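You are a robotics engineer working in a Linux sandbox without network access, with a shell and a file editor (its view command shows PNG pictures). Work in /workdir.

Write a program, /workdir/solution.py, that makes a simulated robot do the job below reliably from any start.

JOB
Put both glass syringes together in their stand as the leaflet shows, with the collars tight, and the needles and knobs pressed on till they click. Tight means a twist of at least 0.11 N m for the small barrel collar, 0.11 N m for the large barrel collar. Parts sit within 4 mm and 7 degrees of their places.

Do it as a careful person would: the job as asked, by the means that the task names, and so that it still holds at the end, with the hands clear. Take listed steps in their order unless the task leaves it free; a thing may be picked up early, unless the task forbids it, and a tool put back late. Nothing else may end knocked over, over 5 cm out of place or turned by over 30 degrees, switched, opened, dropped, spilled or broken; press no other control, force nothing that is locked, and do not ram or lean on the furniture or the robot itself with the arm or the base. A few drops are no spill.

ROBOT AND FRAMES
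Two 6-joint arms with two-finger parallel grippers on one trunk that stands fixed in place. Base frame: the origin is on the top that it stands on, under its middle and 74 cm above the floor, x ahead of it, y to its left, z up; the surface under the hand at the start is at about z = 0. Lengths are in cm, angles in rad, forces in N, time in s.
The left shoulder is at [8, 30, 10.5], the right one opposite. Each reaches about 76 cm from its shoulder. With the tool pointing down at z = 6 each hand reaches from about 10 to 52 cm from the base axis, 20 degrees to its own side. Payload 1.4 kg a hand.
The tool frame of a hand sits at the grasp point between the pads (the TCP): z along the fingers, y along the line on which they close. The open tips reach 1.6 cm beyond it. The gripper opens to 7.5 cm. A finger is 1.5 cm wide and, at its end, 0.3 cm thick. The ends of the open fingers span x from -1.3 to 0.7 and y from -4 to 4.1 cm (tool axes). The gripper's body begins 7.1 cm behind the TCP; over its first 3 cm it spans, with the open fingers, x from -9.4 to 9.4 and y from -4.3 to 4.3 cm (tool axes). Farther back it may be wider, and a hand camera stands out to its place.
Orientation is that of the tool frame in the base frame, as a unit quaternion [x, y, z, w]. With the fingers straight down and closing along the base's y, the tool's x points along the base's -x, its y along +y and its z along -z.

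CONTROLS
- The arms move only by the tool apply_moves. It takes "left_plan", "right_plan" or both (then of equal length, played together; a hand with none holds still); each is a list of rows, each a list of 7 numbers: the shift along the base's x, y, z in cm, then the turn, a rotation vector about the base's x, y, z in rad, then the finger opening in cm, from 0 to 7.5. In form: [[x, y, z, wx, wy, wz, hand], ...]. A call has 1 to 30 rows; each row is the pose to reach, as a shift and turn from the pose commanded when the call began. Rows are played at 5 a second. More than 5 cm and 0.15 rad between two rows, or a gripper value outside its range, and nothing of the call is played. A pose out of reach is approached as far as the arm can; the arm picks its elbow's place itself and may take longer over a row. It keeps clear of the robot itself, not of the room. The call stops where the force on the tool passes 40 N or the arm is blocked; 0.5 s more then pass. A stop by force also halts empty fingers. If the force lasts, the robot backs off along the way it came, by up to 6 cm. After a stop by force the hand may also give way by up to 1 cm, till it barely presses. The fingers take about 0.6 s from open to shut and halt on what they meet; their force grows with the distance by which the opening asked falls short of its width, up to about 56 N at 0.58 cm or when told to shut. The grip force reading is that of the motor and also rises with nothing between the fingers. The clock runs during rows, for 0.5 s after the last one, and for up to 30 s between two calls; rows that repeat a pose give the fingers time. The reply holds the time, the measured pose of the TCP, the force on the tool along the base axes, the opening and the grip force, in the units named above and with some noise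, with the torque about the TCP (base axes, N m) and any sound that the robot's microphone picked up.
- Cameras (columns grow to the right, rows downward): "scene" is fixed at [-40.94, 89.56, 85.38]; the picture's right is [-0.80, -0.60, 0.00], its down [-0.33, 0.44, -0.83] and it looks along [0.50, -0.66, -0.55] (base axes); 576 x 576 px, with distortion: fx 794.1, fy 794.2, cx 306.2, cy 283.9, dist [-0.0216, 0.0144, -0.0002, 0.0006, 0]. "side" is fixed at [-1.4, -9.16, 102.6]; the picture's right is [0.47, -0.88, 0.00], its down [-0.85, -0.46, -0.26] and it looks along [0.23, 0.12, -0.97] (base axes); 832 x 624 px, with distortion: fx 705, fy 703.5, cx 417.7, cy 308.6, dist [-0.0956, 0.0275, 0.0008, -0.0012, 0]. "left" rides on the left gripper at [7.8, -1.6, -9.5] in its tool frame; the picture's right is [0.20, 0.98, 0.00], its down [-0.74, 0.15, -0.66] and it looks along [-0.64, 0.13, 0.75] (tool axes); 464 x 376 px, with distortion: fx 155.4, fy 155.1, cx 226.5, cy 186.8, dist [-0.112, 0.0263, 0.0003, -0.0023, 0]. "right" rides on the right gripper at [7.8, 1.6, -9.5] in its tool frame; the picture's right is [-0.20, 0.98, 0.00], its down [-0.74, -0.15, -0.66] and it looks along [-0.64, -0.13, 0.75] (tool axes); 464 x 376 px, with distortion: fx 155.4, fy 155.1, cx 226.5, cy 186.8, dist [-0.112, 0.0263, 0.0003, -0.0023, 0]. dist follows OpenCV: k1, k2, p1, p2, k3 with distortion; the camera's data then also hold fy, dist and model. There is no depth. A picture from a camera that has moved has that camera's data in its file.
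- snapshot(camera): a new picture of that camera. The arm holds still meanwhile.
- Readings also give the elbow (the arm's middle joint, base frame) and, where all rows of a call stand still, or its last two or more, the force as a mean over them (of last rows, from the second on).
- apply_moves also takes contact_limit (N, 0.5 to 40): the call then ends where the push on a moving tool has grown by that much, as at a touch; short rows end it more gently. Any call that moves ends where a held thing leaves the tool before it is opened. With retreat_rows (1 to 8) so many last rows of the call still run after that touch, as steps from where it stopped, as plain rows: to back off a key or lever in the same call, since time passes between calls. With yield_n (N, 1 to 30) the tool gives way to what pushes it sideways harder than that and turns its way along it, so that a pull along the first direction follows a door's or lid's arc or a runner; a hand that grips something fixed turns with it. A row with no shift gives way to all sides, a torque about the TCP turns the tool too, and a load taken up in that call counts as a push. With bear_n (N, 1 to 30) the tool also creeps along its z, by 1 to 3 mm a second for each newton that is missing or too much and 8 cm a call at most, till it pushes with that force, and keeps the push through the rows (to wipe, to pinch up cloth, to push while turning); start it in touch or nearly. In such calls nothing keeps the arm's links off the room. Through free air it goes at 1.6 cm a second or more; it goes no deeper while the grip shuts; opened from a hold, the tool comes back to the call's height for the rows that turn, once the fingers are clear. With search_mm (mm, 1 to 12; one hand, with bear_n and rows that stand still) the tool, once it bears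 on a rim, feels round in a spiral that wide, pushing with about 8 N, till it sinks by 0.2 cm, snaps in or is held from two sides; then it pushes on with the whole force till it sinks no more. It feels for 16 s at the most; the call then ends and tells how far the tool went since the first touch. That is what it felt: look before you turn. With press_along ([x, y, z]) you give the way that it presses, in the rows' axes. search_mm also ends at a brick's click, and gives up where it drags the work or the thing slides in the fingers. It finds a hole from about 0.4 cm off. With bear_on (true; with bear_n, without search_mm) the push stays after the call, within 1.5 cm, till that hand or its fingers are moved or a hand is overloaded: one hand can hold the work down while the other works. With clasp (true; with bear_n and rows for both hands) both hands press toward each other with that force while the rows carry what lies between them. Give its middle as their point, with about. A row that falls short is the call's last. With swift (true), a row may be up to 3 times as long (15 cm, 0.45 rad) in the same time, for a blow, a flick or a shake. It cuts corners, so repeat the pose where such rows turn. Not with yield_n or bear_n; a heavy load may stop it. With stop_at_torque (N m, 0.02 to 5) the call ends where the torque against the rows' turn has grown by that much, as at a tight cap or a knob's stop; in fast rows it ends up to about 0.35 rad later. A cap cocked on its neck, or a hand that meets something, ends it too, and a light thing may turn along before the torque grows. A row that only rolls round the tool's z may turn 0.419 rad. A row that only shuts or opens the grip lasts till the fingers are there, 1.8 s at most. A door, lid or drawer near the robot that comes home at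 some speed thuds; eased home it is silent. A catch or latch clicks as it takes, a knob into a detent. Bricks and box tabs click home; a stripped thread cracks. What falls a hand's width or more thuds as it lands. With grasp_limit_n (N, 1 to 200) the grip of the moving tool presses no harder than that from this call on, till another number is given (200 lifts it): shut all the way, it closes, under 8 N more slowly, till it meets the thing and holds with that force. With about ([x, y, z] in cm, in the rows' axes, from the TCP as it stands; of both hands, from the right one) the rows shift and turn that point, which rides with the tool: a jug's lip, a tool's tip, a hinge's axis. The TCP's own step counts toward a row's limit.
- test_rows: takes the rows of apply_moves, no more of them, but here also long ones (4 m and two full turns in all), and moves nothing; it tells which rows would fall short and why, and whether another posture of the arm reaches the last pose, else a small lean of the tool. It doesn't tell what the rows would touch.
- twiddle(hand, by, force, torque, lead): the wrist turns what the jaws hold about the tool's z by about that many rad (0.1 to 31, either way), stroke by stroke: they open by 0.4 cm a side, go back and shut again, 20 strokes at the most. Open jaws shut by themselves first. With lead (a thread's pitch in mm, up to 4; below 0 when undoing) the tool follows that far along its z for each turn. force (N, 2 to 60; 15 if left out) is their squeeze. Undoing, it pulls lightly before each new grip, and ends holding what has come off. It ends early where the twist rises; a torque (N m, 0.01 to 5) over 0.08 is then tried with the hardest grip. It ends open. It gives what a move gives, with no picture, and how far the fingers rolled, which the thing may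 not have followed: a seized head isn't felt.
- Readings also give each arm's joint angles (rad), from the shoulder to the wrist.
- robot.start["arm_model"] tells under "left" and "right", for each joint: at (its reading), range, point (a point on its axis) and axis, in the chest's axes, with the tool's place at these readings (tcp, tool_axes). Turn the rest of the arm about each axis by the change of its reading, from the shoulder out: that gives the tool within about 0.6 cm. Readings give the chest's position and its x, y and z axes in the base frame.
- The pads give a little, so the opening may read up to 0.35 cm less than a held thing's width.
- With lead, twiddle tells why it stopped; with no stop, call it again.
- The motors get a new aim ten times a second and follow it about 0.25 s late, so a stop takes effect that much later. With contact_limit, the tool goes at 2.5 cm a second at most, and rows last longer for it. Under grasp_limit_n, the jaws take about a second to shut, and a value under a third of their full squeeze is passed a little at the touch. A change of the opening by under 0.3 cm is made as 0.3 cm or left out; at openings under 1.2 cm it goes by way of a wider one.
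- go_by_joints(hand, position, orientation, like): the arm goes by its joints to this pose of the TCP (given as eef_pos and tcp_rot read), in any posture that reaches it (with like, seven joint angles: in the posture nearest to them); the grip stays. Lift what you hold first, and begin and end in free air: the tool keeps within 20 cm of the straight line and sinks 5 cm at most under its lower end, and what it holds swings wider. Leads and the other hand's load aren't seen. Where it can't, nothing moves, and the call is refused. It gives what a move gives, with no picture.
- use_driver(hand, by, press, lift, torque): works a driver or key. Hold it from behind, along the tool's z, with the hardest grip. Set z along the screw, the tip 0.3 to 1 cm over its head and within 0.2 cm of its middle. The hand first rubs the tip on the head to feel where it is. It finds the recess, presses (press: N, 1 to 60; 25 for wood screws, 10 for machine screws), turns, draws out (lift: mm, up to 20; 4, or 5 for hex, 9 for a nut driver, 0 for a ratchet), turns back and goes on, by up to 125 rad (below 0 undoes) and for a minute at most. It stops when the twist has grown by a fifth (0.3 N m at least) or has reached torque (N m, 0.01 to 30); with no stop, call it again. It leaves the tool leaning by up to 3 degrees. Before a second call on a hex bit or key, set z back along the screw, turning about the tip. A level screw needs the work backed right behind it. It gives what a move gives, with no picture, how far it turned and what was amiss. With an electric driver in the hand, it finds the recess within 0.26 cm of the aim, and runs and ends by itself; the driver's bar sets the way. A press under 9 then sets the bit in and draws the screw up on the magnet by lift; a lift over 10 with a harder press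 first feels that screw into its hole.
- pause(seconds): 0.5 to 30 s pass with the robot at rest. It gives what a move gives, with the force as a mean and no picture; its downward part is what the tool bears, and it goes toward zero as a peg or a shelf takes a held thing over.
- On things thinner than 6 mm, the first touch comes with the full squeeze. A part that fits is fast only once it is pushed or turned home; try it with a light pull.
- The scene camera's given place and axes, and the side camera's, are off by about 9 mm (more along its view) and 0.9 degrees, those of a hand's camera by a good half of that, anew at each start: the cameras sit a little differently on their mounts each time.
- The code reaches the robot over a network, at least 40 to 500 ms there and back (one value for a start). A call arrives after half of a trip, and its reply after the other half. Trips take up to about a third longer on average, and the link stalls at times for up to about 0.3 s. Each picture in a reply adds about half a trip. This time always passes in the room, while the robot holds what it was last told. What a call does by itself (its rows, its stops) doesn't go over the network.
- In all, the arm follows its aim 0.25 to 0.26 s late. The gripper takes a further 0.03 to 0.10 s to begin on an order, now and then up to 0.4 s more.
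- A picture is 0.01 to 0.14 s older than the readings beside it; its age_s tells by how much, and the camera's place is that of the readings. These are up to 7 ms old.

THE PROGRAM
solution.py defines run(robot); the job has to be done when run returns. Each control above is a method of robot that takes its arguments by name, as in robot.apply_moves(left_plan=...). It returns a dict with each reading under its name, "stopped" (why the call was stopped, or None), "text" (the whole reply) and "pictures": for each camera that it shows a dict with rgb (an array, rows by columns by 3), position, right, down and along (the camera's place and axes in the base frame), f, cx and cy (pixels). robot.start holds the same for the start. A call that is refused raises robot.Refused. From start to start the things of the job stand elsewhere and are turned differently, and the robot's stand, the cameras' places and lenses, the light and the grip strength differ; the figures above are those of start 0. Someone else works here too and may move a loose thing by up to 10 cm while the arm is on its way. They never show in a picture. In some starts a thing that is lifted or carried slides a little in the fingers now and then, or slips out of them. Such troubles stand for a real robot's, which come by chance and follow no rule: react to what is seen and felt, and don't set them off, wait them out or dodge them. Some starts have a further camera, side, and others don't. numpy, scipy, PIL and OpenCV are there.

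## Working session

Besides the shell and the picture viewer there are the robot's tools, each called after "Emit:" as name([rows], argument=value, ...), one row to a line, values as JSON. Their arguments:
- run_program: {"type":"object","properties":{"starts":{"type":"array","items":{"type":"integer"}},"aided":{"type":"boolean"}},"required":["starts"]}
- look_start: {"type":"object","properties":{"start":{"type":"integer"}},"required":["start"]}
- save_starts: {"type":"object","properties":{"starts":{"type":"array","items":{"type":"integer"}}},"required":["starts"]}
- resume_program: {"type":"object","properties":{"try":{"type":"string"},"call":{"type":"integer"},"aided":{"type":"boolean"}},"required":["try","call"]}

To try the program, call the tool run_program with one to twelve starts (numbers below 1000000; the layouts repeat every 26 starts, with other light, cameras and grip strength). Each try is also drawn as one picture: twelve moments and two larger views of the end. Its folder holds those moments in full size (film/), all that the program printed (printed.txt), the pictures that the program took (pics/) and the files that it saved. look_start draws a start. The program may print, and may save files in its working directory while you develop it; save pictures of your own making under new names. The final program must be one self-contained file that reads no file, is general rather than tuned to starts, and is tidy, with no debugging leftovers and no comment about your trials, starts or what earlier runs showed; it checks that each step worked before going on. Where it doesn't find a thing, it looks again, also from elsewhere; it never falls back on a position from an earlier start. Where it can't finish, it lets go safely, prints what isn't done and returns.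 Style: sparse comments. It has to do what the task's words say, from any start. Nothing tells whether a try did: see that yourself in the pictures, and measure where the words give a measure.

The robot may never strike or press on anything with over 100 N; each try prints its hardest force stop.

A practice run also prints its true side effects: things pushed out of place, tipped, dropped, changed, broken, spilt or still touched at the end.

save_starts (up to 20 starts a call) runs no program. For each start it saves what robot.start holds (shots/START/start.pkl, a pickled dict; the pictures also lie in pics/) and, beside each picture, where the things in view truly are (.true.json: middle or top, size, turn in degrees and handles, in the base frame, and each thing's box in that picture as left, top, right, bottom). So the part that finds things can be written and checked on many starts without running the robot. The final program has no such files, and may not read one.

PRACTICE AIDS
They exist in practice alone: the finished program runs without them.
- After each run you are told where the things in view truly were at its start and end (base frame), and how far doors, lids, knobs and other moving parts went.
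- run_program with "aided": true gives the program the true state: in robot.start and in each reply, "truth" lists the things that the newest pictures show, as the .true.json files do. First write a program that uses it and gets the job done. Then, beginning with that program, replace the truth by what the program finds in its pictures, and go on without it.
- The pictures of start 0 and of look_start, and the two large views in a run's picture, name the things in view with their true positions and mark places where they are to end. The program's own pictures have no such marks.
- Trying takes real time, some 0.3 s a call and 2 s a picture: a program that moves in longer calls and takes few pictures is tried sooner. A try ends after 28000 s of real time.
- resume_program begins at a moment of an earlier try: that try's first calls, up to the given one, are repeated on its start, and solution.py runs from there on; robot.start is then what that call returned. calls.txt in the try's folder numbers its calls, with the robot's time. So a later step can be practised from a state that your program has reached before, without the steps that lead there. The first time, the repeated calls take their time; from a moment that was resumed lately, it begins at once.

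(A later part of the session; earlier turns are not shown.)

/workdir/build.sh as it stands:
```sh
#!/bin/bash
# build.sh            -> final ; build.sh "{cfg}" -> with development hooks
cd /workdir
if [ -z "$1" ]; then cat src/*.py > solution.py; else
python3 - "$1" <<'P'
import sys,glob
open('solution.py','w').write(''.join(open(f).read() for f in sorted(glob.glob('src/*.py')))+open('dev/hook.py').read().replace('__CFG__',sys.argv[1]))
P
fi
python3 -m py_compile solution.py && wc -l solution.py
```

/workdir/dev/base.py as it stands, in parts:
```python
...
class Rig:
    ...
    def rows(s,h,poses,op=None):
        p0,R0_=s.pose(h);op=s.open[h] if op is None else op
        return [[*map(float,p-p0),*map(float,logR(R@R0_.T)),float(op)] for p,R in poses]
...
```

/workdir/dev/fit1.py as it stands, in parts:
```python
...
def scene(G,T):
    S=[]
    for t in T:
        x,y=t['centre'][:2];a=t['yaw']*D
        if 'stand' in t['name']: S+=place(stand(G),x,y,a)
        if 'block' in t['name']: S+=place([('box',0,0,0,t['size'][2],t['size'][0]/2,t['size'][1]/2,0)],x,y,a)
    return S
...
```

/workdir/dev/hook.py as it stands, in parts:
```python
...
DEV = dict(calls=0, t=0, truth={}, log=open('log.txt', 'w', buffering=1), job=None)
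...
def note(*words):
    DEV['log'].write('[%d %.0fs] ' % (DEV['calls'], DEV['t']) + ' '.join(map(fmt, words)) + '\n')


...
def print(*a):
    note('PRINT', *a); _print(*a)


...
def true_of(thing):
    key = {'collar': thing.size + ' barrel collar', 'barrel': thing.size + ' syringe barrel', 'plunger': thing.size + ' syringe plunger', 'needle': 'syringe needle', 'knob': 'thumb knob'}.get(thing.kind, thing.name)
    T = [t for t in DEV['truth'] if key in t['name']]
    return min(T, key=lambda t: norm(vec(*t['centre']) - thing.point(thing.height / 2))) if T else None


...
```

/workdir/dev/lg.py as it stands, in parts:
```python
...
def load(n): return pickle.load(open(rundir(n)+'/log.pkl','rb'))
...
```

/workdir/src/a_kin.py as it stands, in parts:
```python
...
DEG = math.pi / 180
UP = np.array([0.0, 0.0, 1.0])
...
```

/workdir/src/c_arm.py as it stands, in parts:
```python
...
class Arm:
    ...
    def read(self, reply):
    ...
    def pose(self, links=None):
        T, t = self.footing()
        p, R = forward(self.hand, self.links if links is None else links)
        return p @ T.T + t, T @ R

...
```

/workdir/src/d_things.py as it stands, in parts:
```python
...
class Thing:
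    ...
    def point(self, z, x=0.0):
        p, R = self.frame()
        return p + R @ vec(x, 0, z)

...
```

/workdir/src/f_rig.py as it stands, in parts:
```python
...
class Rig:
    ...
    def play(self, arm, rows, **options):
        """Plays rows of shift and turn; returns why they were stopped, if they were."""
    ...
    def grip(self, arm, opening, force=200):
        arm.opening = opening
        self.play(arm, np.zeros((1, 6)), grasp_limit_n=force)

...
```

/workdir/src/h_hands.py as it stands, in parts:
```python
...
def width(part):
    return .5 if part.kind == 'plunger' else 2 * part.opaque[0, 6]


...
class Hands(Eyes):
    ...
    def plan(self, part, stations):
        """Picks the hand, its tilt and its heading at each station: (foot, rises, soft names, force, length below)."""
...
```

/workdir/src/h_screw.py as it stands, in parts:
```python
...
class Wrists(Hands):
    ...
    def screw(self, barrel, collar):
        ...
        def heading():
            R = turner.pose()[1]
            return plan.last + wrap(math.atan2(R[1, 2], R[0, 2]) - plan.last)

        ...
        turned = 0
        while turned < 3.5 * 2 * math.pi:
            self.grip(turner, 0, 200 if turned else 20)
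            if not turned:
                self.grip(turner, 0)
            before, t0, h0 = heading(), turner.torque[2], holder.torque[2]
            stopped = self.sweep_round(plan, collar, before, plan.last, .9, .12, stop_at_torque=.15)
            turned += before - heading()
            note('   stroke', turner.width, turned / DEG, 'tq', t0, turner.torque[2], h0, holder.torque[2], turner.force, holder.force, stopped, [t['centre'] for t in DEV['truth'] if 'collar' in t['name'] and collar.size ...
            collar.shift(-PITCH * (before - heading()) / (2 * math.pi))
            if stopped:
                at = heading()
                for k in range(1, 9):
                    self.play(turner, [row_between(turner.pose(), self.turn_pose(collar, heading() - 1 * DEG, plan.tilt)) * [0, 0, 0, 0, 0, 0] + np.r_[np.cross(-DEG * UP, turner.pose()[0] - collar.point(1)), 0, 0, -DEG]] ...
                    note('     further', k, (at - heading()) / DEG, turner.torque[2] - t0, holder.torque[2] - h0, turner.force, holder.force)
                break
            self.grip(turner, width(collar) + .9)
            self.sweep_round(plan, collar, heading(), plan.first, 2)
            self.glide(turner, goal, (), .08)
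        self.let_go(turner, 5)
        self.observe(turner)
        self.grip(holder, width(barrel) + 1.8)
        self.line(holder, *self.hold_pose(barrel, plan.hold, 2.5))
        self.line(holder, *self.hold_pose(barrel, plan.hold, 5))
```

```bash
cd /workdir; python3 - <<'E'
import pickle,glob
d=pickle.load(open(sorted(glob.glob('runs/025_start28/o*.pkl'))[-1],'rb'))
for t in d['truth'][:6]: print(t)
E
ls runs/025_start28/ck*; ls runs/025_start30/pics | tail -5; ls runs/025_start30/film
```

```text
{'name': 'syringe stand', 'centre': [18.6, -9.1, 5.9], 'size': [22.0, 10.0, 11.8], 'yaw': 179.0, 'tilt': 0, 'foot_top_z': [0.0, 11.8]}
{'name': 'small syringe barrel', 'centre': [23.6, -9.3, 12.3], 'size': [2.0, 2.0, 7.4], 'yaw': -128.0, 'tilt': 180, 'foot_top_z': [8.6, 16.0]}
{'name': 'small syringe plunger', 'centre': [23.6, -9.3, 14.5], 'size': [1.5, 1.5, 9.2], 'yaw': -28.0, 'tilt': 0, 'foot_top_z': [9.9, 19.1]}
{'name': 'large syringe barrel', 'centre': [13.6, -9.0, 12.9], 'size': [2.4, 2.4, 8.6], 'yaw': -128.0, 'tilt': 180, 'foot_top_z': [8.6, 17.2]}
{'name': 'large syringe plunger', 'centre': [13.6, -9.0, 15.1], 'size': [1.9, 1.9, 10.4], 'yaw': 4.0, 'tilt': 0, 'foot_top_z': [9.9, 20.3]}
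{'name': 'capped syringe needle', 'centre': [23.6, -9.3, 6.1], 'size': [0.8, 0.8, 6.3], 'yaw': -96.0, 'tilt': 180, 'foot_top_z': [3.0, 9.3]}
runs/025_start28/ck0045.pkl
runs/025_start28/ck0088.pkl
runs/025_start28/ck0134.pkl
runs/025_start28/ck0215.pkl
runs/025_start28/ck0304.pkl
runs/025_start28/ck0357.pkl
runs/025_start28/ck0405.pkl
runs/025_start28/ck0446.pkl
runs/025_start28/ck0493.pkl
runs/025_start28/ck0595.pkl
runs/025_start28/ck0688.pkl
runs/025_start28/ck0733.pkl
runs/025_start28/ck0777.pkl
402_right.png
406_right.json
406_right.png
408_right.json
408_right.png
00_0s.png
01_26s.png
02_52s.png
03_79s.png
04_113s.png
05_141s.png
06_167s.png
07_209s.png
08_249s.png
09_308s.png
10_364s.png
11_444s.png
```

View /workdir/runs/025_start28/film.png

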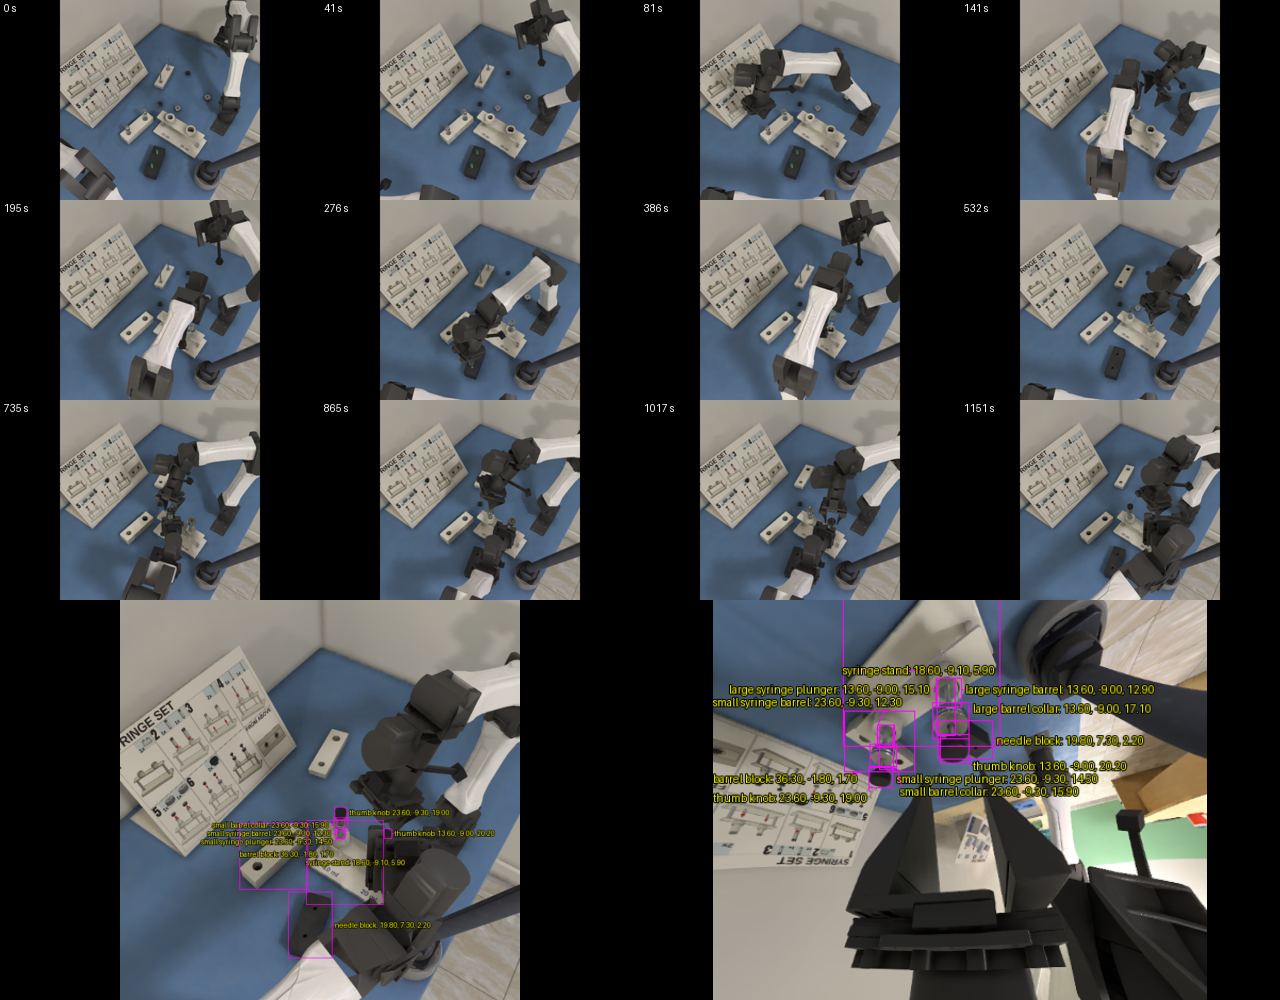

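```bash
cd /workdir; python3 - <<'E'
s=open('src/h_screw.py').read()
i,j=s.index("                for k in range(1, 9):"),s.index("                break\n            self.grip(turner, width(collar) + .9)")
s=s[:i]+'''                yw = lambda: [true_of(t)['yaw'] for t in (barrel, collar)]
                note('     at stop', yw())
                for k in range(1, 22):
                    self.play(turner, [np.r_[np.cross(-1.5 * DEG * UP, turner.pose()[0] - collar.point(1)), 0, 0, -1.5 * DEG]] * 3)
                    note('     further', k, (at - heading()) / DEG, yw(), turner.torque[2], holder.torque[2], turner.push[5] / DEG, turner.force, holder.force, holder.width, turner.width)
                    if heading() < plan.last - 5 * DEG: break
'''+s[j:]
s=s.replace("[t['centre'] for t in DEV['truth'] if 'collar' in t['name'] and collar.size in t['name']]","[true_of(t)['yaw'] for t in (barrel, collar)]")
open('src/h_screw.py','w').write(s)
E
./build.sh "{'resume':'/workdir/runs/025_start28/ck0493.pkl','until':'tighten collar (large)'}"
```

```text
2010 solution.py
```

Emit:
resume_program(try="025_start28", call=493, aided=true)

```text
start 28: the program ran to its end; ended at 1072 s after 212 calls; force stops 0; side effects: none; picture: runs/026_start28/film.png
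truly, at the start (base frame, cm): syringe stand middle [18.6, -9.1, 5.9], turned 179.0 degrees; small syringe barrel middle [37.0, 3.1, 4.1], turned -98.0 degrees; small syringe plunger middle [43.5, -30.1, 5.2], turned -78.0 degrees; large syringe barrel middle [35.7, -6.8, 4.7], turned -98.0 degrees; large syringe plunger middle [45.5, -39.9, 5.8], turned -78.0 degrees; capped syringe needle middle [19.2, 10.0, 3.8], turned -74.0 degrees; small barrel collar middle [27.3, -21.3, 0.7], turned -71.0 degrees; thumb knob middle [35.2, -44.0, 0.8], turned -72.0 degrees; capped syringe needle middle [20.8, 4.2, 3.8], turned -74.0 degrees; large barrel collar middle [18.6, -35.1, 0.7], turned -85.0 degrees; thumb knob middle [35.8, -18.6, 0.8], turned 179.0 degrees; needle block middle [20.0, 7.1, 2.2], turned -74.0 degrees; barrel block middle [36.3, -1.8, 1.7], turned -98.0 degrees; plunger block middle [44.5, -35.0, 0.8], turned -78.0 degrees
truly, at the end (base frame, cm): syringe stand middle [18.6, -9.1, 5.9], turned 179.0 degrees; small syringe barrel middle [23.6, -9.3, 12.3], turned -136.0 degrees; small syringe plunger middle [23.6, -9.3, 14.5], turned -36.0 degrees; large syringe barrel middle [13.6, -9.0, 12.9], turned -130.0 degrees; large syringe plunger middle [13.6, -9.0, 15.1], turned 3.0 degrees; capped syringe needle middle [23.6, -9.3, 6.1], turned -104.0 degrees; small barrel collar middle [23.6, -9.3, 15.9], turned -50.0 degrees; thumb knob middle [35.2, -44.0, 0.8], turned -72.0 degrees; capped syringe needle middle [13.6, -9.0, 6.1], turned -99.0 degrees; large barrel collar middle [13.6, -9.0, 17.1], turned 86.0 degrees; thumb knob middle [35.8, -18.6, 0.8], turned 179.0 degrees; needle block middle [19.8, 7.3, 2.2], turned -73.0 degrees; barrel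 block middle [36.3, -1.8, 1.7], turned -98.0 degrees
done 11 ['tighten collar (large)'] calls 705 real 986
```

```bash
cd /workdir; grep -v '   try\|   see\|glide' runs/026_start28/log.txt | cut -c1-200 | sed 's/stopped in row.*measured one/STOP/'
```

```text
[493 0s] plan screwing left 10.00 92.00 -52.50 [35.  97.5 22.5]
[506 668s]    holder width 1.86 [0.2 0.5 0.7] [-0.03  0.   -0.04]
[521 694s]    stroke 2.70 73.62 tq 0.03 0.03 0.02 0.00 [-1.  -1.6  0.5] [-0.5  0.7  0.4] None [-127.00 -114.00]
[528 712s]    stroke 2.67 147.51 tq -0.01 -0.01 0.07 -0.01 [-0.5 -1.  -0.7] [-0.8  1.4  1.2] None [-127.00 171.00]
[536 728s]    stroke 2.67 223.48 tq 0.01 0.02 -0.02 0.00 [ 0.9 -1.  -2.1] [-1.7  2.1  0.8] None [-127.00 96.00]
[540 743s]    stroke 2.70 296.27 tq -0.05 0.03 0.00 -0.01 [-0.2 -1.1  1.3] [-0.7  1.  -0.1] None [-127.00 22.00]
[547 758s]    stroke 2.67 371.20 tq 0.01 0.03 0.02 -0.02 [ 1.3 -2.4 -0.6] [-0.6  0.4 -0.4] None [-127.00 -53.00]
[554 774s]    stroke 2.67 445.99 tq 0.00 0.02 -0.02 0.01 [ 0.2 -1.6 -0.7] [-0.3  1.9  1.4] None [-127.00 -128.00]
[559 788s]    stroke 2.70 520.51 tq -0.02 0.07 0.02 -0.01 [-0.1 -2.3 -0.9] [-0.8  0.3  0. ] None [-127.00 158.00]
[564 802s]    stroke 2.67 593.44 tq -0.03 0.14 0.01 -0.04 [-1.1 -3.  -2. ] [-0.2  1.3  0.1] None [-127.00 85.00]
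[569 816s]    stroke 2.67 667.80 tq 0.01 0.04 -0.01 -0.02 [-0.4 -1.1  0.1] [-0.5  0.5 -0.1] None [-128.00 11.00]
[574 828s]    !! STOP None
[574 828s]    stroke 2.70 709.99 tq 0.00 -0.13 0.03 0.12 [-0.3  1.  -1.1] [-0.6  0.3  0.6] stopped in row 16 (right hand): the torque grew by the amount asked; the commanded pose is now the measured o
[574 828s]      at stop [-128.00 -30.00]
[575 830s]      further 1 0.42 [-128.00 -31.00] 0.07 -0.09 -1.31 [ 0.4 -0.7  0.2] [-0.5  1.2  0. ] 1.86 2.70
[576 831s]      further 2 1.52 [-128.00 -32.00] 0.14 -0.09 -1.66 [ 0.  -0.7 -0.2] [1.1 0.8 0.7] 1.86 2.70
[577 832s]      further 3 3.04 [-128.00 -33.00] 0.14 -0.09 -1.81 [ 0.3 -1.9  0.6] [-0.2  0.2 -0.4] 1.86 2.70
[578 833s]      further 4 4.22 [-128.00 -34.00] 0.17 -0.06 -2.05 [ 0.4 -0.4  0.3] [0.  0.7 0.2] 1.86 2.70
[579 835s]      further 5 6.18 [-128.00 -36.00] 0.12 -0.09 -1.89 [ 1.2 -0.8 -0.9] [-0.5  2.   0.6] 1.86 2.70
[580 836s]      further 6 7.49 [-128.00 -37.00] 0.16 -0.08 -2.11 [ 1.1 -1.6 -0.2] [-0.3  0.9 -0.5] 1.86 2.70
[581 837s]      further 7 9.45 [-128.00 -39.00] 0.20 -0.10 -2.02 [ 0.6 -1.5 -0.1] [-1.   2.1  0.5] 1.86 2.70
[582 839s]      further 8 11.37 [-128.00 -40.00] 0.14 -0.07 -1.70 [ 0.9 -1.5 -0.3] [-0.6  1.7  0.3] 1.86 2.70
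[583 840s]      further 9 13.50 [-128.00 -42.00] 0.14 -0.10 -1.59 [ 1.2 -1.  -0.4] [-0.4  2.   0.7] 1.86 2.67
[584 841s]      further 10 14.33 [-128.00 -42.00] 0.19 -0.10 -2.19 [ 1.  -1.3  0.4] [0.  0.1 0.7] 1.86 2.67
[585 842s]      further 11 16.00 [-128.00 -42.00] 0.18 -0.08 -2.13 [ 0.6 -0.8 -0.2] [0.6 1.  0.1] 1.86 2.67
[586 844s]      further 12 17.34 [-128.00 -42.00] 0.21 -0.13 -2.33 [ 0.9 -1.6 -1.2] [ 0.4  0.7 -0.6] 1.86 2.67
[587 845s]      further 13 18.60 [-129.00 -42.00] 0.27 -0.15 -2.62 [-0.2 -0.8 -1.2] [-1.1  0.6  0.7] 1.86 2.67
[588 846s]      further 14 20.51 [-130.00 -44.00] 0.25 -0.19 -2.56 [-0.1 -1.1 -0.1] [ 0.5  0.5 -0.2] 1.89 2.67
[589 848s]      further 15 21.81 [-131.00 -45.00] 0.33 -0.26 -2.89 [ 0.7 -1.9 -0.5] [-0.8  1.5  0.1] 1.89 2.67
[590 849s]      further 16 23.69 [-132.00 -46.00] 0.33 -0.27 -2.65 [ 0.4 -0.2  0.7] [-0.3  1.4  1.1] 1.89 2.67
[591 850s]      further 17 25.38 [-133.00 -47.00] 0.35 -0.27 -2.85 [ 0.5 -0.6 -0.2] [0.9 0.9 0.6] 1.89 2.67
[592 852s]      further 18 26.98 [-134.00 -48.00] 0.37 -0.30 -2.80 [ 0.9 -1.8 -0.7] [0.7 1.5 1.3] 1.89 2.67
[593 853s]      further 19 28.33 [-135.00 -49.00] 0.35 -0.27 -3.24 [ 0.4 -1.   0.4] [-0.2  0.7 -0.1] 1.89 2.67
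[594 854s]      further 20 30.28 [-136.00 -50.00] 0.37 -0.33 -2.88 [ 1.4 -1.  -0.5] [0.1 1.1 0.5] 1.89 2.67
[595 856s]      further 21 31.38 [-136.00 -50.00] 0.37 -0.30 -3.21 [ 0.3 -0.4 -0.8] [ 0.4  2.2 -0.6] 1.89 2.67
[602 863s] === DONE tighten collar (small)
[602 863s] plan screwing left 10.08 84.00 -82.50 [ 35.  112.5  37.5]
[616 879s]    holder width 2.27 [ 0.9  1.8 -0.1] [-0.01 -0.01 -0.01]
[631 905s]    stroke 3.08 75.91 tq -0.02 0.03 -0.03 -0.02 [ 0.9 -2.  -0.3] [1.  0.4 0.5] None [-128.00 12.00]
[636 917s]    stroke 3.08 150.85 tq 0.03 0.04 -0.03 -0.01 [ 1.5 -0.7 -1.5] [0.1 0.6 0.1] None [-128.00 -63.00]
[641 932s]    stroke 3.08 226.37 tq 0.01 0.07 0.03 0.00 [ 1.2 -0.6 -0.2] [-0.2  0.7  0.1] None [-127.00 -137.00]
[648 947s]    stroke 3.08 301.26 tq 0.01 0.03 0.03 0.01 [ 0.4 -0.2  0.1] [ 0.1  0.6 -0.4] None [-127.00 149.00]
[653 963s]    stroke 3.08 375.74 tq 0.00 0.02 0.00 -0.01 [-0.4 -1.2  0.5] [ 0.8  1.3 -0.3] None [-127.00 74.00]
[658 978s]    stroke 3.08 451.67 tq 0.03 0.03 0.04 0.00 [-0.4 -2.4  0.5] [0.1 1.8 1. ] None [-127.00 0.00]
[663 994s]    stroke 3.08 526.24 tq 0.01 0.05 -0.01 -0.01 [-0.2 -1.4  1.9] [0.4 1.3 0.5] None [-127.00 -74.00]
[668 1009s]    stroke 3.08 600.93 tq -0.02 0.01 0.02 0.01 [-0.3 -2.4 -0.6] [ 0.5 -0.3  0.5] None [-127.00 -149.00]
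[673 1024s]    stroke 3.08 674.98 tq -0.05 0.04 0.02 -0.01 [ 1.  -1.2 -0.6] [ 0.2  1.2 -0.2] None [-127.00 137.00]
[677 1036s]    !! STOP None
[677 1036s]    stroke 3.08 713.40 tq -0.06 -0.09 -0.06 0.14 [-0.4 -0.5 -0.8] [ 0.  -0.5  0.1] stopped in row 15 (right hand): the torque grew by the amount asked; the commanded pose is now the measure
[677 1036s]      at stop [-128.00 98.00]
[678 1038s]      further 1 0.45 [-128.00 98.00] 0.15 -0.07 -1.06 [ 0.  -0.2 -1.4] [0.  0.  0.3] 2.27 3.08
[679 1039s]      further 2 1.98 [-128.00 96.00] 0.13 -0.04 -1.22 [ 0.9 -0.4  0. ] [ 0.5 -0.1 -0.2] 2.27 3.08
[680 1040s]      further 3 3.61 [-128.00 95.00] 0.16 -0.08 -1.34 [ 0.3 -0.3 -0.4] [ 0.   1.  -0.7] 2.27 3.08
[681 1042s]      further 4 5.02 [-128.00 94.00] 0.21 -0.09 -1.38 [ 0.9 -0.3 -0.2] [0.2 0.6 0.4] 2.27 3.08
[682 1043s]      further 5 6.32 [-128.00 92.00] 0.21 -0.13 -1.56 [ 0.2 -0.9  1.2] [ 0.7 -0.4 -0.6] 2.27 3.08
[683 1044s]      further 6 8.21 [-128.00 91.00] 0.18 -0.10 -1.51 [ 1.1 -1.6  0.1] [-0.3  0.9  0.4] 2.27 3.08
[684 1046s]      further 7 9.86 [-128.00 89.00] 0.20 -0.16 -1.41 [ 0.6 -0.7  1. ] [ 0.6 -0.2  0.1] 2.27 3.08
[685 1047s]      further 8 12.21 [-128.00 87.00] 0.19 -0.07 -1.00 [ 1.1 -1.5 -0.8] [ 1.1  0.9 -0.7] 2.27 3.08
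[686 1048s]      further 9 12.99 [-128.00 87.00] 0.38 -0.26 -2.11 [ 1.  -0.3  1.3] [0.6 1.2 0. ] 2.27 3.08
[687 1049s]      further 10 13.82 [-128.00 87.00] 0.33 -0.28 -2.98 [ 1.8 -1.9 -1. ] [0.2 2.1 0.5] 2.27 3.08
[688 1051s]      further 11 15.96 [-128.00 87.00] 0.38 -0.28 -3.05 [ 0.6 -0.5 -0.2] [ 0.4  1.5 -0.8] 2.27 3.08
[689 1052s]      further 12 17.08 [-128.00 87.00] 0.38 -0.31 -3.24 [ 1.9 -0.6  0.8] [ 0.5  0.8 -0.1] 2.27 3.08
[690 1053s]      further 13 19.37 [-129.00 87.00] 0.30 -0.25 -2.53 [ 1.8 -0.2 -0.7] [-0.3  0.3  0.1] 2.27 3.08
[691 1055s]      further 14 20.76 [-129.00 87.00] 0.29 -0.22 -2.64 [ 1.7  0.5 -0.7] [ 0.4  1.1 -0.4] 2.27 3.08
[692 1056s]      further 15 22.38 [-129.00 87.00] 0.34 -0.27 -2.40 [ 0.1  0.5 -1. ] [0.9 0.  0. ] 2.27 3.08
[693 1057s]      further 16 24.24 [-129.00 87.00] 0.39 -0.35 -2.51 [ 2.4 -0.8 -0.9] [ 1.3  1.3 -0.5] 2.27 3.08
[694 1059s]      further 17 25.57 [-129.00 87.00] 0.37 -0.27 -2.79 [ 2.4 -0.6 -0.5] [0.8 1.7 0.3] 2.27 3.08
[695 1060s]      further 18 27.91 [-129.00 86.00] 0.43 -0.32 -2.62 [ 1.6  0.4 -1.6] [1.6 0.6 0.4] 2.27 3.08
[696 1061s]      further 19 28.36 [-129.00 86.00] 0.46 -0.36 -3.34 [ 2.3 -0.2 -1.1] [ 2.1  1.8 -0.2] 2.27 3.08
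[697 1062s]      further 20 31.02 [-130.00 85.00] 0.45 -0.34 -2.97 [ 2.  -0.3 -0.9] [ 0.1  1.6 -0.9] 2.27 3.08
[698 1064s]      further 21 31.81 [-130.00 85.00] 0.47 -0.33 -3.37 [ 2.2  0.1 -1.4] [ 1.6  1.2 -0.5] 2.27 3.08
[705 1072s] === DONE tighten collar (large)
[705 1072s] PRINT done 11 [tighten collar (large)] calls 705 real 986
```

```bash
cd /workdir; cat > dev/x_pl.py <<'E'
_play=Rig.play
def play(self,arm,rows,**o):
    try: return _play(self,arm,rows,**o)
    finally:
        t=[true_of(self.scene[n]) for n in('large plunger','plunger block')]
        note('      play',np.array(rows[-1][:3]),arm.pose()[0],arm.width,arm.force,[(k['centre'],k['tilt']) for k in t if k])
Rig.play=play
E
./build.sh "{'resume':'/workdir/runs/025_start30/ck0365.pkl','until':'fit plunger (large)','max_calls':392,'do':'exec(open(\"/workdir/dev/x_pl.py\").read(),globals());job.work()'}"; ls runs/025_start30/o03[67]*.jpg
```

```text
2010 solution.py
runs/025_start30/o0365.jpg
runs/025_start30/o0368.jpg
runs/025_start30/o0370.jpg
```

Emit:
resume_program(try="025_start30", call=365, aided=true)

```text
start 30: the program ran to its end; ended at 455 s after 28 calls; force stops 0; side effects: sy plunger large is still touched; picture: runs/027_start30/film.png
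truly, at the start (base frame, cm): syringe stand middle [28.5, -1.9, 5.9], turned 164.0 degrees; small syringe barrel middle [40.6, 21.0, 4.1], turned -82.0 degrees; small syringe plunger middle [37.0, -16.5, 5.2], turned -84.0 degrees; large syringe barrel middle [42.0, 11.0, 4.7], turned -82.0 degrees; large syringe plunger middle [38.1, -26.4, 5.8], turned -84.0 degrees; capped syringe needle middle [23.0, 24.3, 3.8], turned -80.0 degrees; small barrel collar middle [26.0, -14.6, 0.7], turned -74.0 degrees; thumb knob middle [22.1, -46.8, 0.8], turned -51.0 degrees; capped syringe needle middle [24.0, 18.4, 3.8], turned -80.0 degrees; large barrel collar middle [26.5, -27.2, 0.7], turned -63.0 degrees; thumb knob middle [30.0, -20.8, 0.8], turned 32.0 degrees; plunger block middle [37.6, -21.4, 0.8], turned -84.0 degrees; barrel block middle [41.3, 16.0, 1.7], turned -82.0 degrees; needle block middle [23.5, 21.3, 2.2], turned -80.0 degrees; leaflet middle [61.9, -3.4, 13.3], turned -90.0 degrees
truly, at the end (base frame, cm): syringe stand middle [28.5, -1.9, 5.9], turned 164.0 degrees; small syringe barrel middle [33.3, -3.2, 12.3], turned -120.0 degrees; small syringe plunger middle [33.3, -3.2, 14.5], turned -60.0 degrees; large syringe barrel middle [23.7, -0.4, 12.9], turned -112.0 degrees; large syringe plunger middle [24.2, 0.1, 22.4], turned -33.0 degrees; capped syringe needle middle [33.3, -3.2, 6.1], turned -131.0 degrees; small barrel collar middle [26.0, -14.6, 0.7], turned -74.0 degrees; thumb knob middle [22.1, -46.8, 0.8], turned -51.0 degrees; capped syringe needle middle [23.6, -0.5, 6.1], turned -100.0 degrees; large barrel collar middle [26.5, -27.2, 0.7], turned -63.0 degrees; thumb knob middle [30.0, -20.8, 0.8], turned 32.0 degrees; needle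 block middle [22.8, 21.9, 2.2], turned -79.0 degrees; barrel block middle [41.2, 16.0, 1.7], turned -82.0 degrees; plunger block middle [37.5, -21.5, 0.8], turned -84.0 degrees; leaflet middle [61.9, -3.4, 13.3], turned -90.0 degrees
done 6 ['fit plunger (small)'] calls 393 real 28
```

```bash
cd /workdir; cut -c1-220 runs/027_start30/log.txt
```

```text
[365 0s] plan large plunger right 2.74 [[36.00 7.50] [36.00 60.00]]
[366 427s]       play [0. 0. 0.] [33.45 -3.52 22.61] 2.48 [1.  0.4 1.1] [[[38.10 -26.40 5.80] 0] [[37.50 -21.50 0.80] 0]]
[367 429s]       play [  4.54 -23.82  -8.51] [ 37.55 -26.3   14.21] 2.48 [0.6 0.1 0.4] [[[38.10 -26.40 5.80] 0] [[37.50 -21.50 0.80] 0]]
[368 429s]    see right ssta 0.71/83 [0. -0.1 0. ] | pblo 0.81/168 [-0.1 -0.2 0. ] | lplu 0.64/82 [-0.1 -0.3 -0. ]
[369 430s]       play [ 0.18 -0.45 -0.62] [ 37.71 -26.89  13.49] 2.48 [0.4 0.2 0.2] [[[38.10 -26.40 5.80] 0] [[37.50 -21.50 0.80] 0]]
[370 430s]    see right ssta 0.70/65 [0. -0.1 0. ] | pblo 0.83/166 [-0.1 -0.2 0. ] | lplu 0.65/86 [-0.1 -0.3 -0. ]
[371 432s]       play [-0.02  0.32 -1.64] [ 37.71 -26.86  11.96] 2.48 [ 0.6 -0.4  0.8] [[[38.10 -26.40 5.80] 0] [[37.50 -21.50 0.80] 0]]
[372 433s]       play [-0.    0.15 -1.13] [ 37.88 -26.69  10.81] 2.48 [-0.3  0.5 -0.6] [[[38.10 -26.40 5.80] 0] [[37.50 -21.50 0.80] 0]]
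[373 434s]       play [-0.19  0.06 -0.46] [ 37.71 -26.72  10.27] 2.48 [1.5 0.5 0.4] [[[38.10 -26.40 5.80] 0] [[37.50 -21.50 0.80] 0]]
[374 434s]       play [-0.01  0.05 -0.22] [ 37.66 -26.78   9.96] 2.48 [-0.6  0.5 -0.9] [[[38.10 -26.40 5.80] 0] [[37.50 -21.50 0.80] 0]]
[375 435s]       play [0.05 0.03 0.08] [ 37.58 -26.69   9.94] 2.48 [ 0.  -0.3 -0.4] [[[38.10 -26.40 5.80] 0] [[37.50 -21.50 0.80] 0]]
[376 436s]       play [ 0.14 -0.13  0.11] [ 37.81 -26.69  10.27] 2.48 [2.6 0.  1.3] [[[38.10 -26.40 5.80] 0] [[37.50 -21.50 0.80] 0]]
[377 437s]       play [-0.08 -0.14 -0.23] [ 37.7 -26.7  10.1] 2.48 [1.1 2.3 1.3] [[[38.10 -26.40 5.80] 0] [[37.50 -21.50 0.80] 0]]
[377 437s]    glide miss [ 0.01 -0.01 -0.05] [-0.03  0.14 -0.09]
[378 439s]       play [0. 0. 0.] [ 37.65 -26.73  10.  ] 0.50 [-0.4 -0.4  0.8] [[[38.10 -26.40 5.80] 0] [[37.50 -21.50 0.80] 0]]
[379 440s]       play [0. 0. 0.] [ 37.65 -26.75  10.  ] 0.50 [ 0.2 -0.7 -0.1] [[[38.10 -26.40 5.80] 0] [[37.50 -21.50 0.80] 0]]
[379 440s]    width 0.50
[380 441s]       play [-0.    0.02  0.4 ] [ 37.56 -26.81  10.08] 0.50 [-3.2 -0.2 -3.1] [[[38.00 -26.50 5.80] 0] [[37.50 -21.50 0.80] 0]]
[381 442s]       play [0.07 0.2  0.93] [ 37.55 -26.76  10.82] 0.56 [-1.2 -0.4 -3.3] [[[37.90 -26.50 6.60] 1] [[37.50 -21.50 0.80] 0]]
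[382 443s]       play [ 0.13 -0.13  3.19] [ 37.68 -26.67  14.08] 0.46 [-0.5  0.1 -1.3] [[[38.30 -26.30 9.10] 1] [[37.50 -21.50 0.80] 0]]
[383 447s]       play [-14.65  26.65  15.16] [23.86 -0.9  29.39] 0.46 [1.9 1.9 2.9] [[[24.10 -0.30 24.40] 1] [[37.50 -21.50 0.80] 0]]
[384 447s]    see right ssta 0.64/192 [0. -0.1 0. ] | sbar 0.56/48 [0.1 -0.2 0. ] | splu 0.54/26 [0. -0.3 -0. ] | lbar 0.61/75 [0. -0.1 0. ] | lplu 0.64/91 [-0.2 -0.4 0.6]t1
[385 448s]       play [-0.19  0.13 -1.1 ] [23.67 -0.69 28.01] 0.46 [1.6 1.6 1.7] [[[23.90 -0.10 23.10] 0] [[37.50 -21.50 0.80] 0]]
[385 448s] no side view: no free place to look from
[386 449s]       play [ 0.02 -0.11 -0.44] [23.57 -0.91 27.72] 0.46 [1.4 1.2 1.7] [[[23.80 -0.30 22.80] 1] [[37.50 -21.50 0.80] 0]]
[387 450s]       play [ 0.06  0.15 -0.52] [23.75 -0.63 27.37] 0.46 [0.9 0.4 2. ] [[[24.00 0.00 22.40] 2] [[37.50 -21.50 0.80] 0]]
[388 451s]       play [-0.03 -0.17 -0.42] [23.66 -0.74 27.32] 0.46 [ 0.4 -0.2  2.2] [[[24.00 -0.10 22.40] 2] [[37.50 -21.50 0.80] 0]]
[389 452s]       play [-0.02 -0.02 -0.38] [23.69 -0.65 27.28] 0.46 [-0.7 -2.  -1.8] [[[24.00 0.00 22.40] 2] [[37.50 -21.50 0.80] 0]]
[390 452s]       play [ 0.1  -0.19 -0.34] [23.73 -0.58 27.27] 0.46 [-0.2 -0.3  0.7] [[[24.10 0.10 22.40] 2] [[37.50 -21.50 0.80] 0]]
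[391 453s]       play [-0.04 -0.2  -0.33] [23.75 -0.59 27.27] 0.46 [0.5 0.4 4.4] [[[24.10 0.10 22.40] 2] [[37.50 -21.50 0.80] 0]]
[392 454s]       play [-0.09 -0.18 -0.34] [23.7  -0.62 27.26] 0.46 [0.8 0.8 5.7] [[[24.10 0.00 22.40] 2] [[37.50 -21.50 0.80] 0]]
[393 455s]       play [-0.15 -0.09 -0.32] [23.7  -0.62 27.26] 0.46 [0.8 0.8 5.7] [[[24.20 0.10 22.40] 2] [[37.50 -21.50 0.80] 0]]
[393 455s] PRINT done 6 [fit plunger (small)] calls 393 real 28
```

```bash
cd /workdir; ls runs/025_start28/o*.jpg | tr '\n' ' ' | sed 's/runs.025_start28.//g'; python3 - <<'E'
import cv2,numpy as np
def crop(f,x,y,w=460,h=560):
    im=cv2.imread(f); return im[y:y+h,x:x+w]
import glob
fs=['runs/027_start30/o0384.jpg']+['runs/025_start28/o%04d.jpg'%i for i in(376,424,464,707,777) ]
fs=[f if glob.glob(f) else min(glob.glob(f[:-9]+'o*.jpg'),key=lambda g:abs(int(g[-8:-4])-int(f[-8:-4]))) for f in fs];print(fs)
I=[crop(f,470,500) for f in fs]
cv2.imwrite('v/a.jpg',np.vstack([np.hstack(I[:3]),np.hstack(I[3:])]))
E
```

```text
o0048.jpg o0050.jpg o0065.jpg o0068.jpg o0088.jpg o0091.jpg o0093.jpg o0110.jpg o0134.jpg o0138.jpg o0140.jpg o0156.jpg o0185.jpg o0187.jpg o0190.jpg o0215.jpg o0219.jpg o0221.jpg o0238.jpg o0241.jpg o0265.jpg o0268.jpg o0304.jpg o0307.jpg o0309.jpg o0326.jpg o0357.jpg o0360.jpg o0362.jpg o0377.jpg o0405.jpg o0408.jpg o0410.jpg o0425.jpg o0446.jpg o0449.jpg o0451.jpg o0465.jpg o0493.jpg o0497.jpg o0499.jpg o0513.jpg o0515.jpg o0592.jpg o0598.jpg o0600.jpg o0609.jpg o0611.jpg o0685.jpg o0691.jpg o0693.jpg o0708.jpg o0711.jpg o0733.jpg o0736.jpg o0738.jpg o0753.jpg o0756.jpg o0777.jpg ['runs/027_start30/o0384.jpg', 'runs/025_start28/o0377.jpg', 'runs/025_start28/o0425.jpg', 'runs/025_start28/o0465.jpg', 'runs/025_start28/o0708.jpg', 'runs/025_start28/o0777.jpg']
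```

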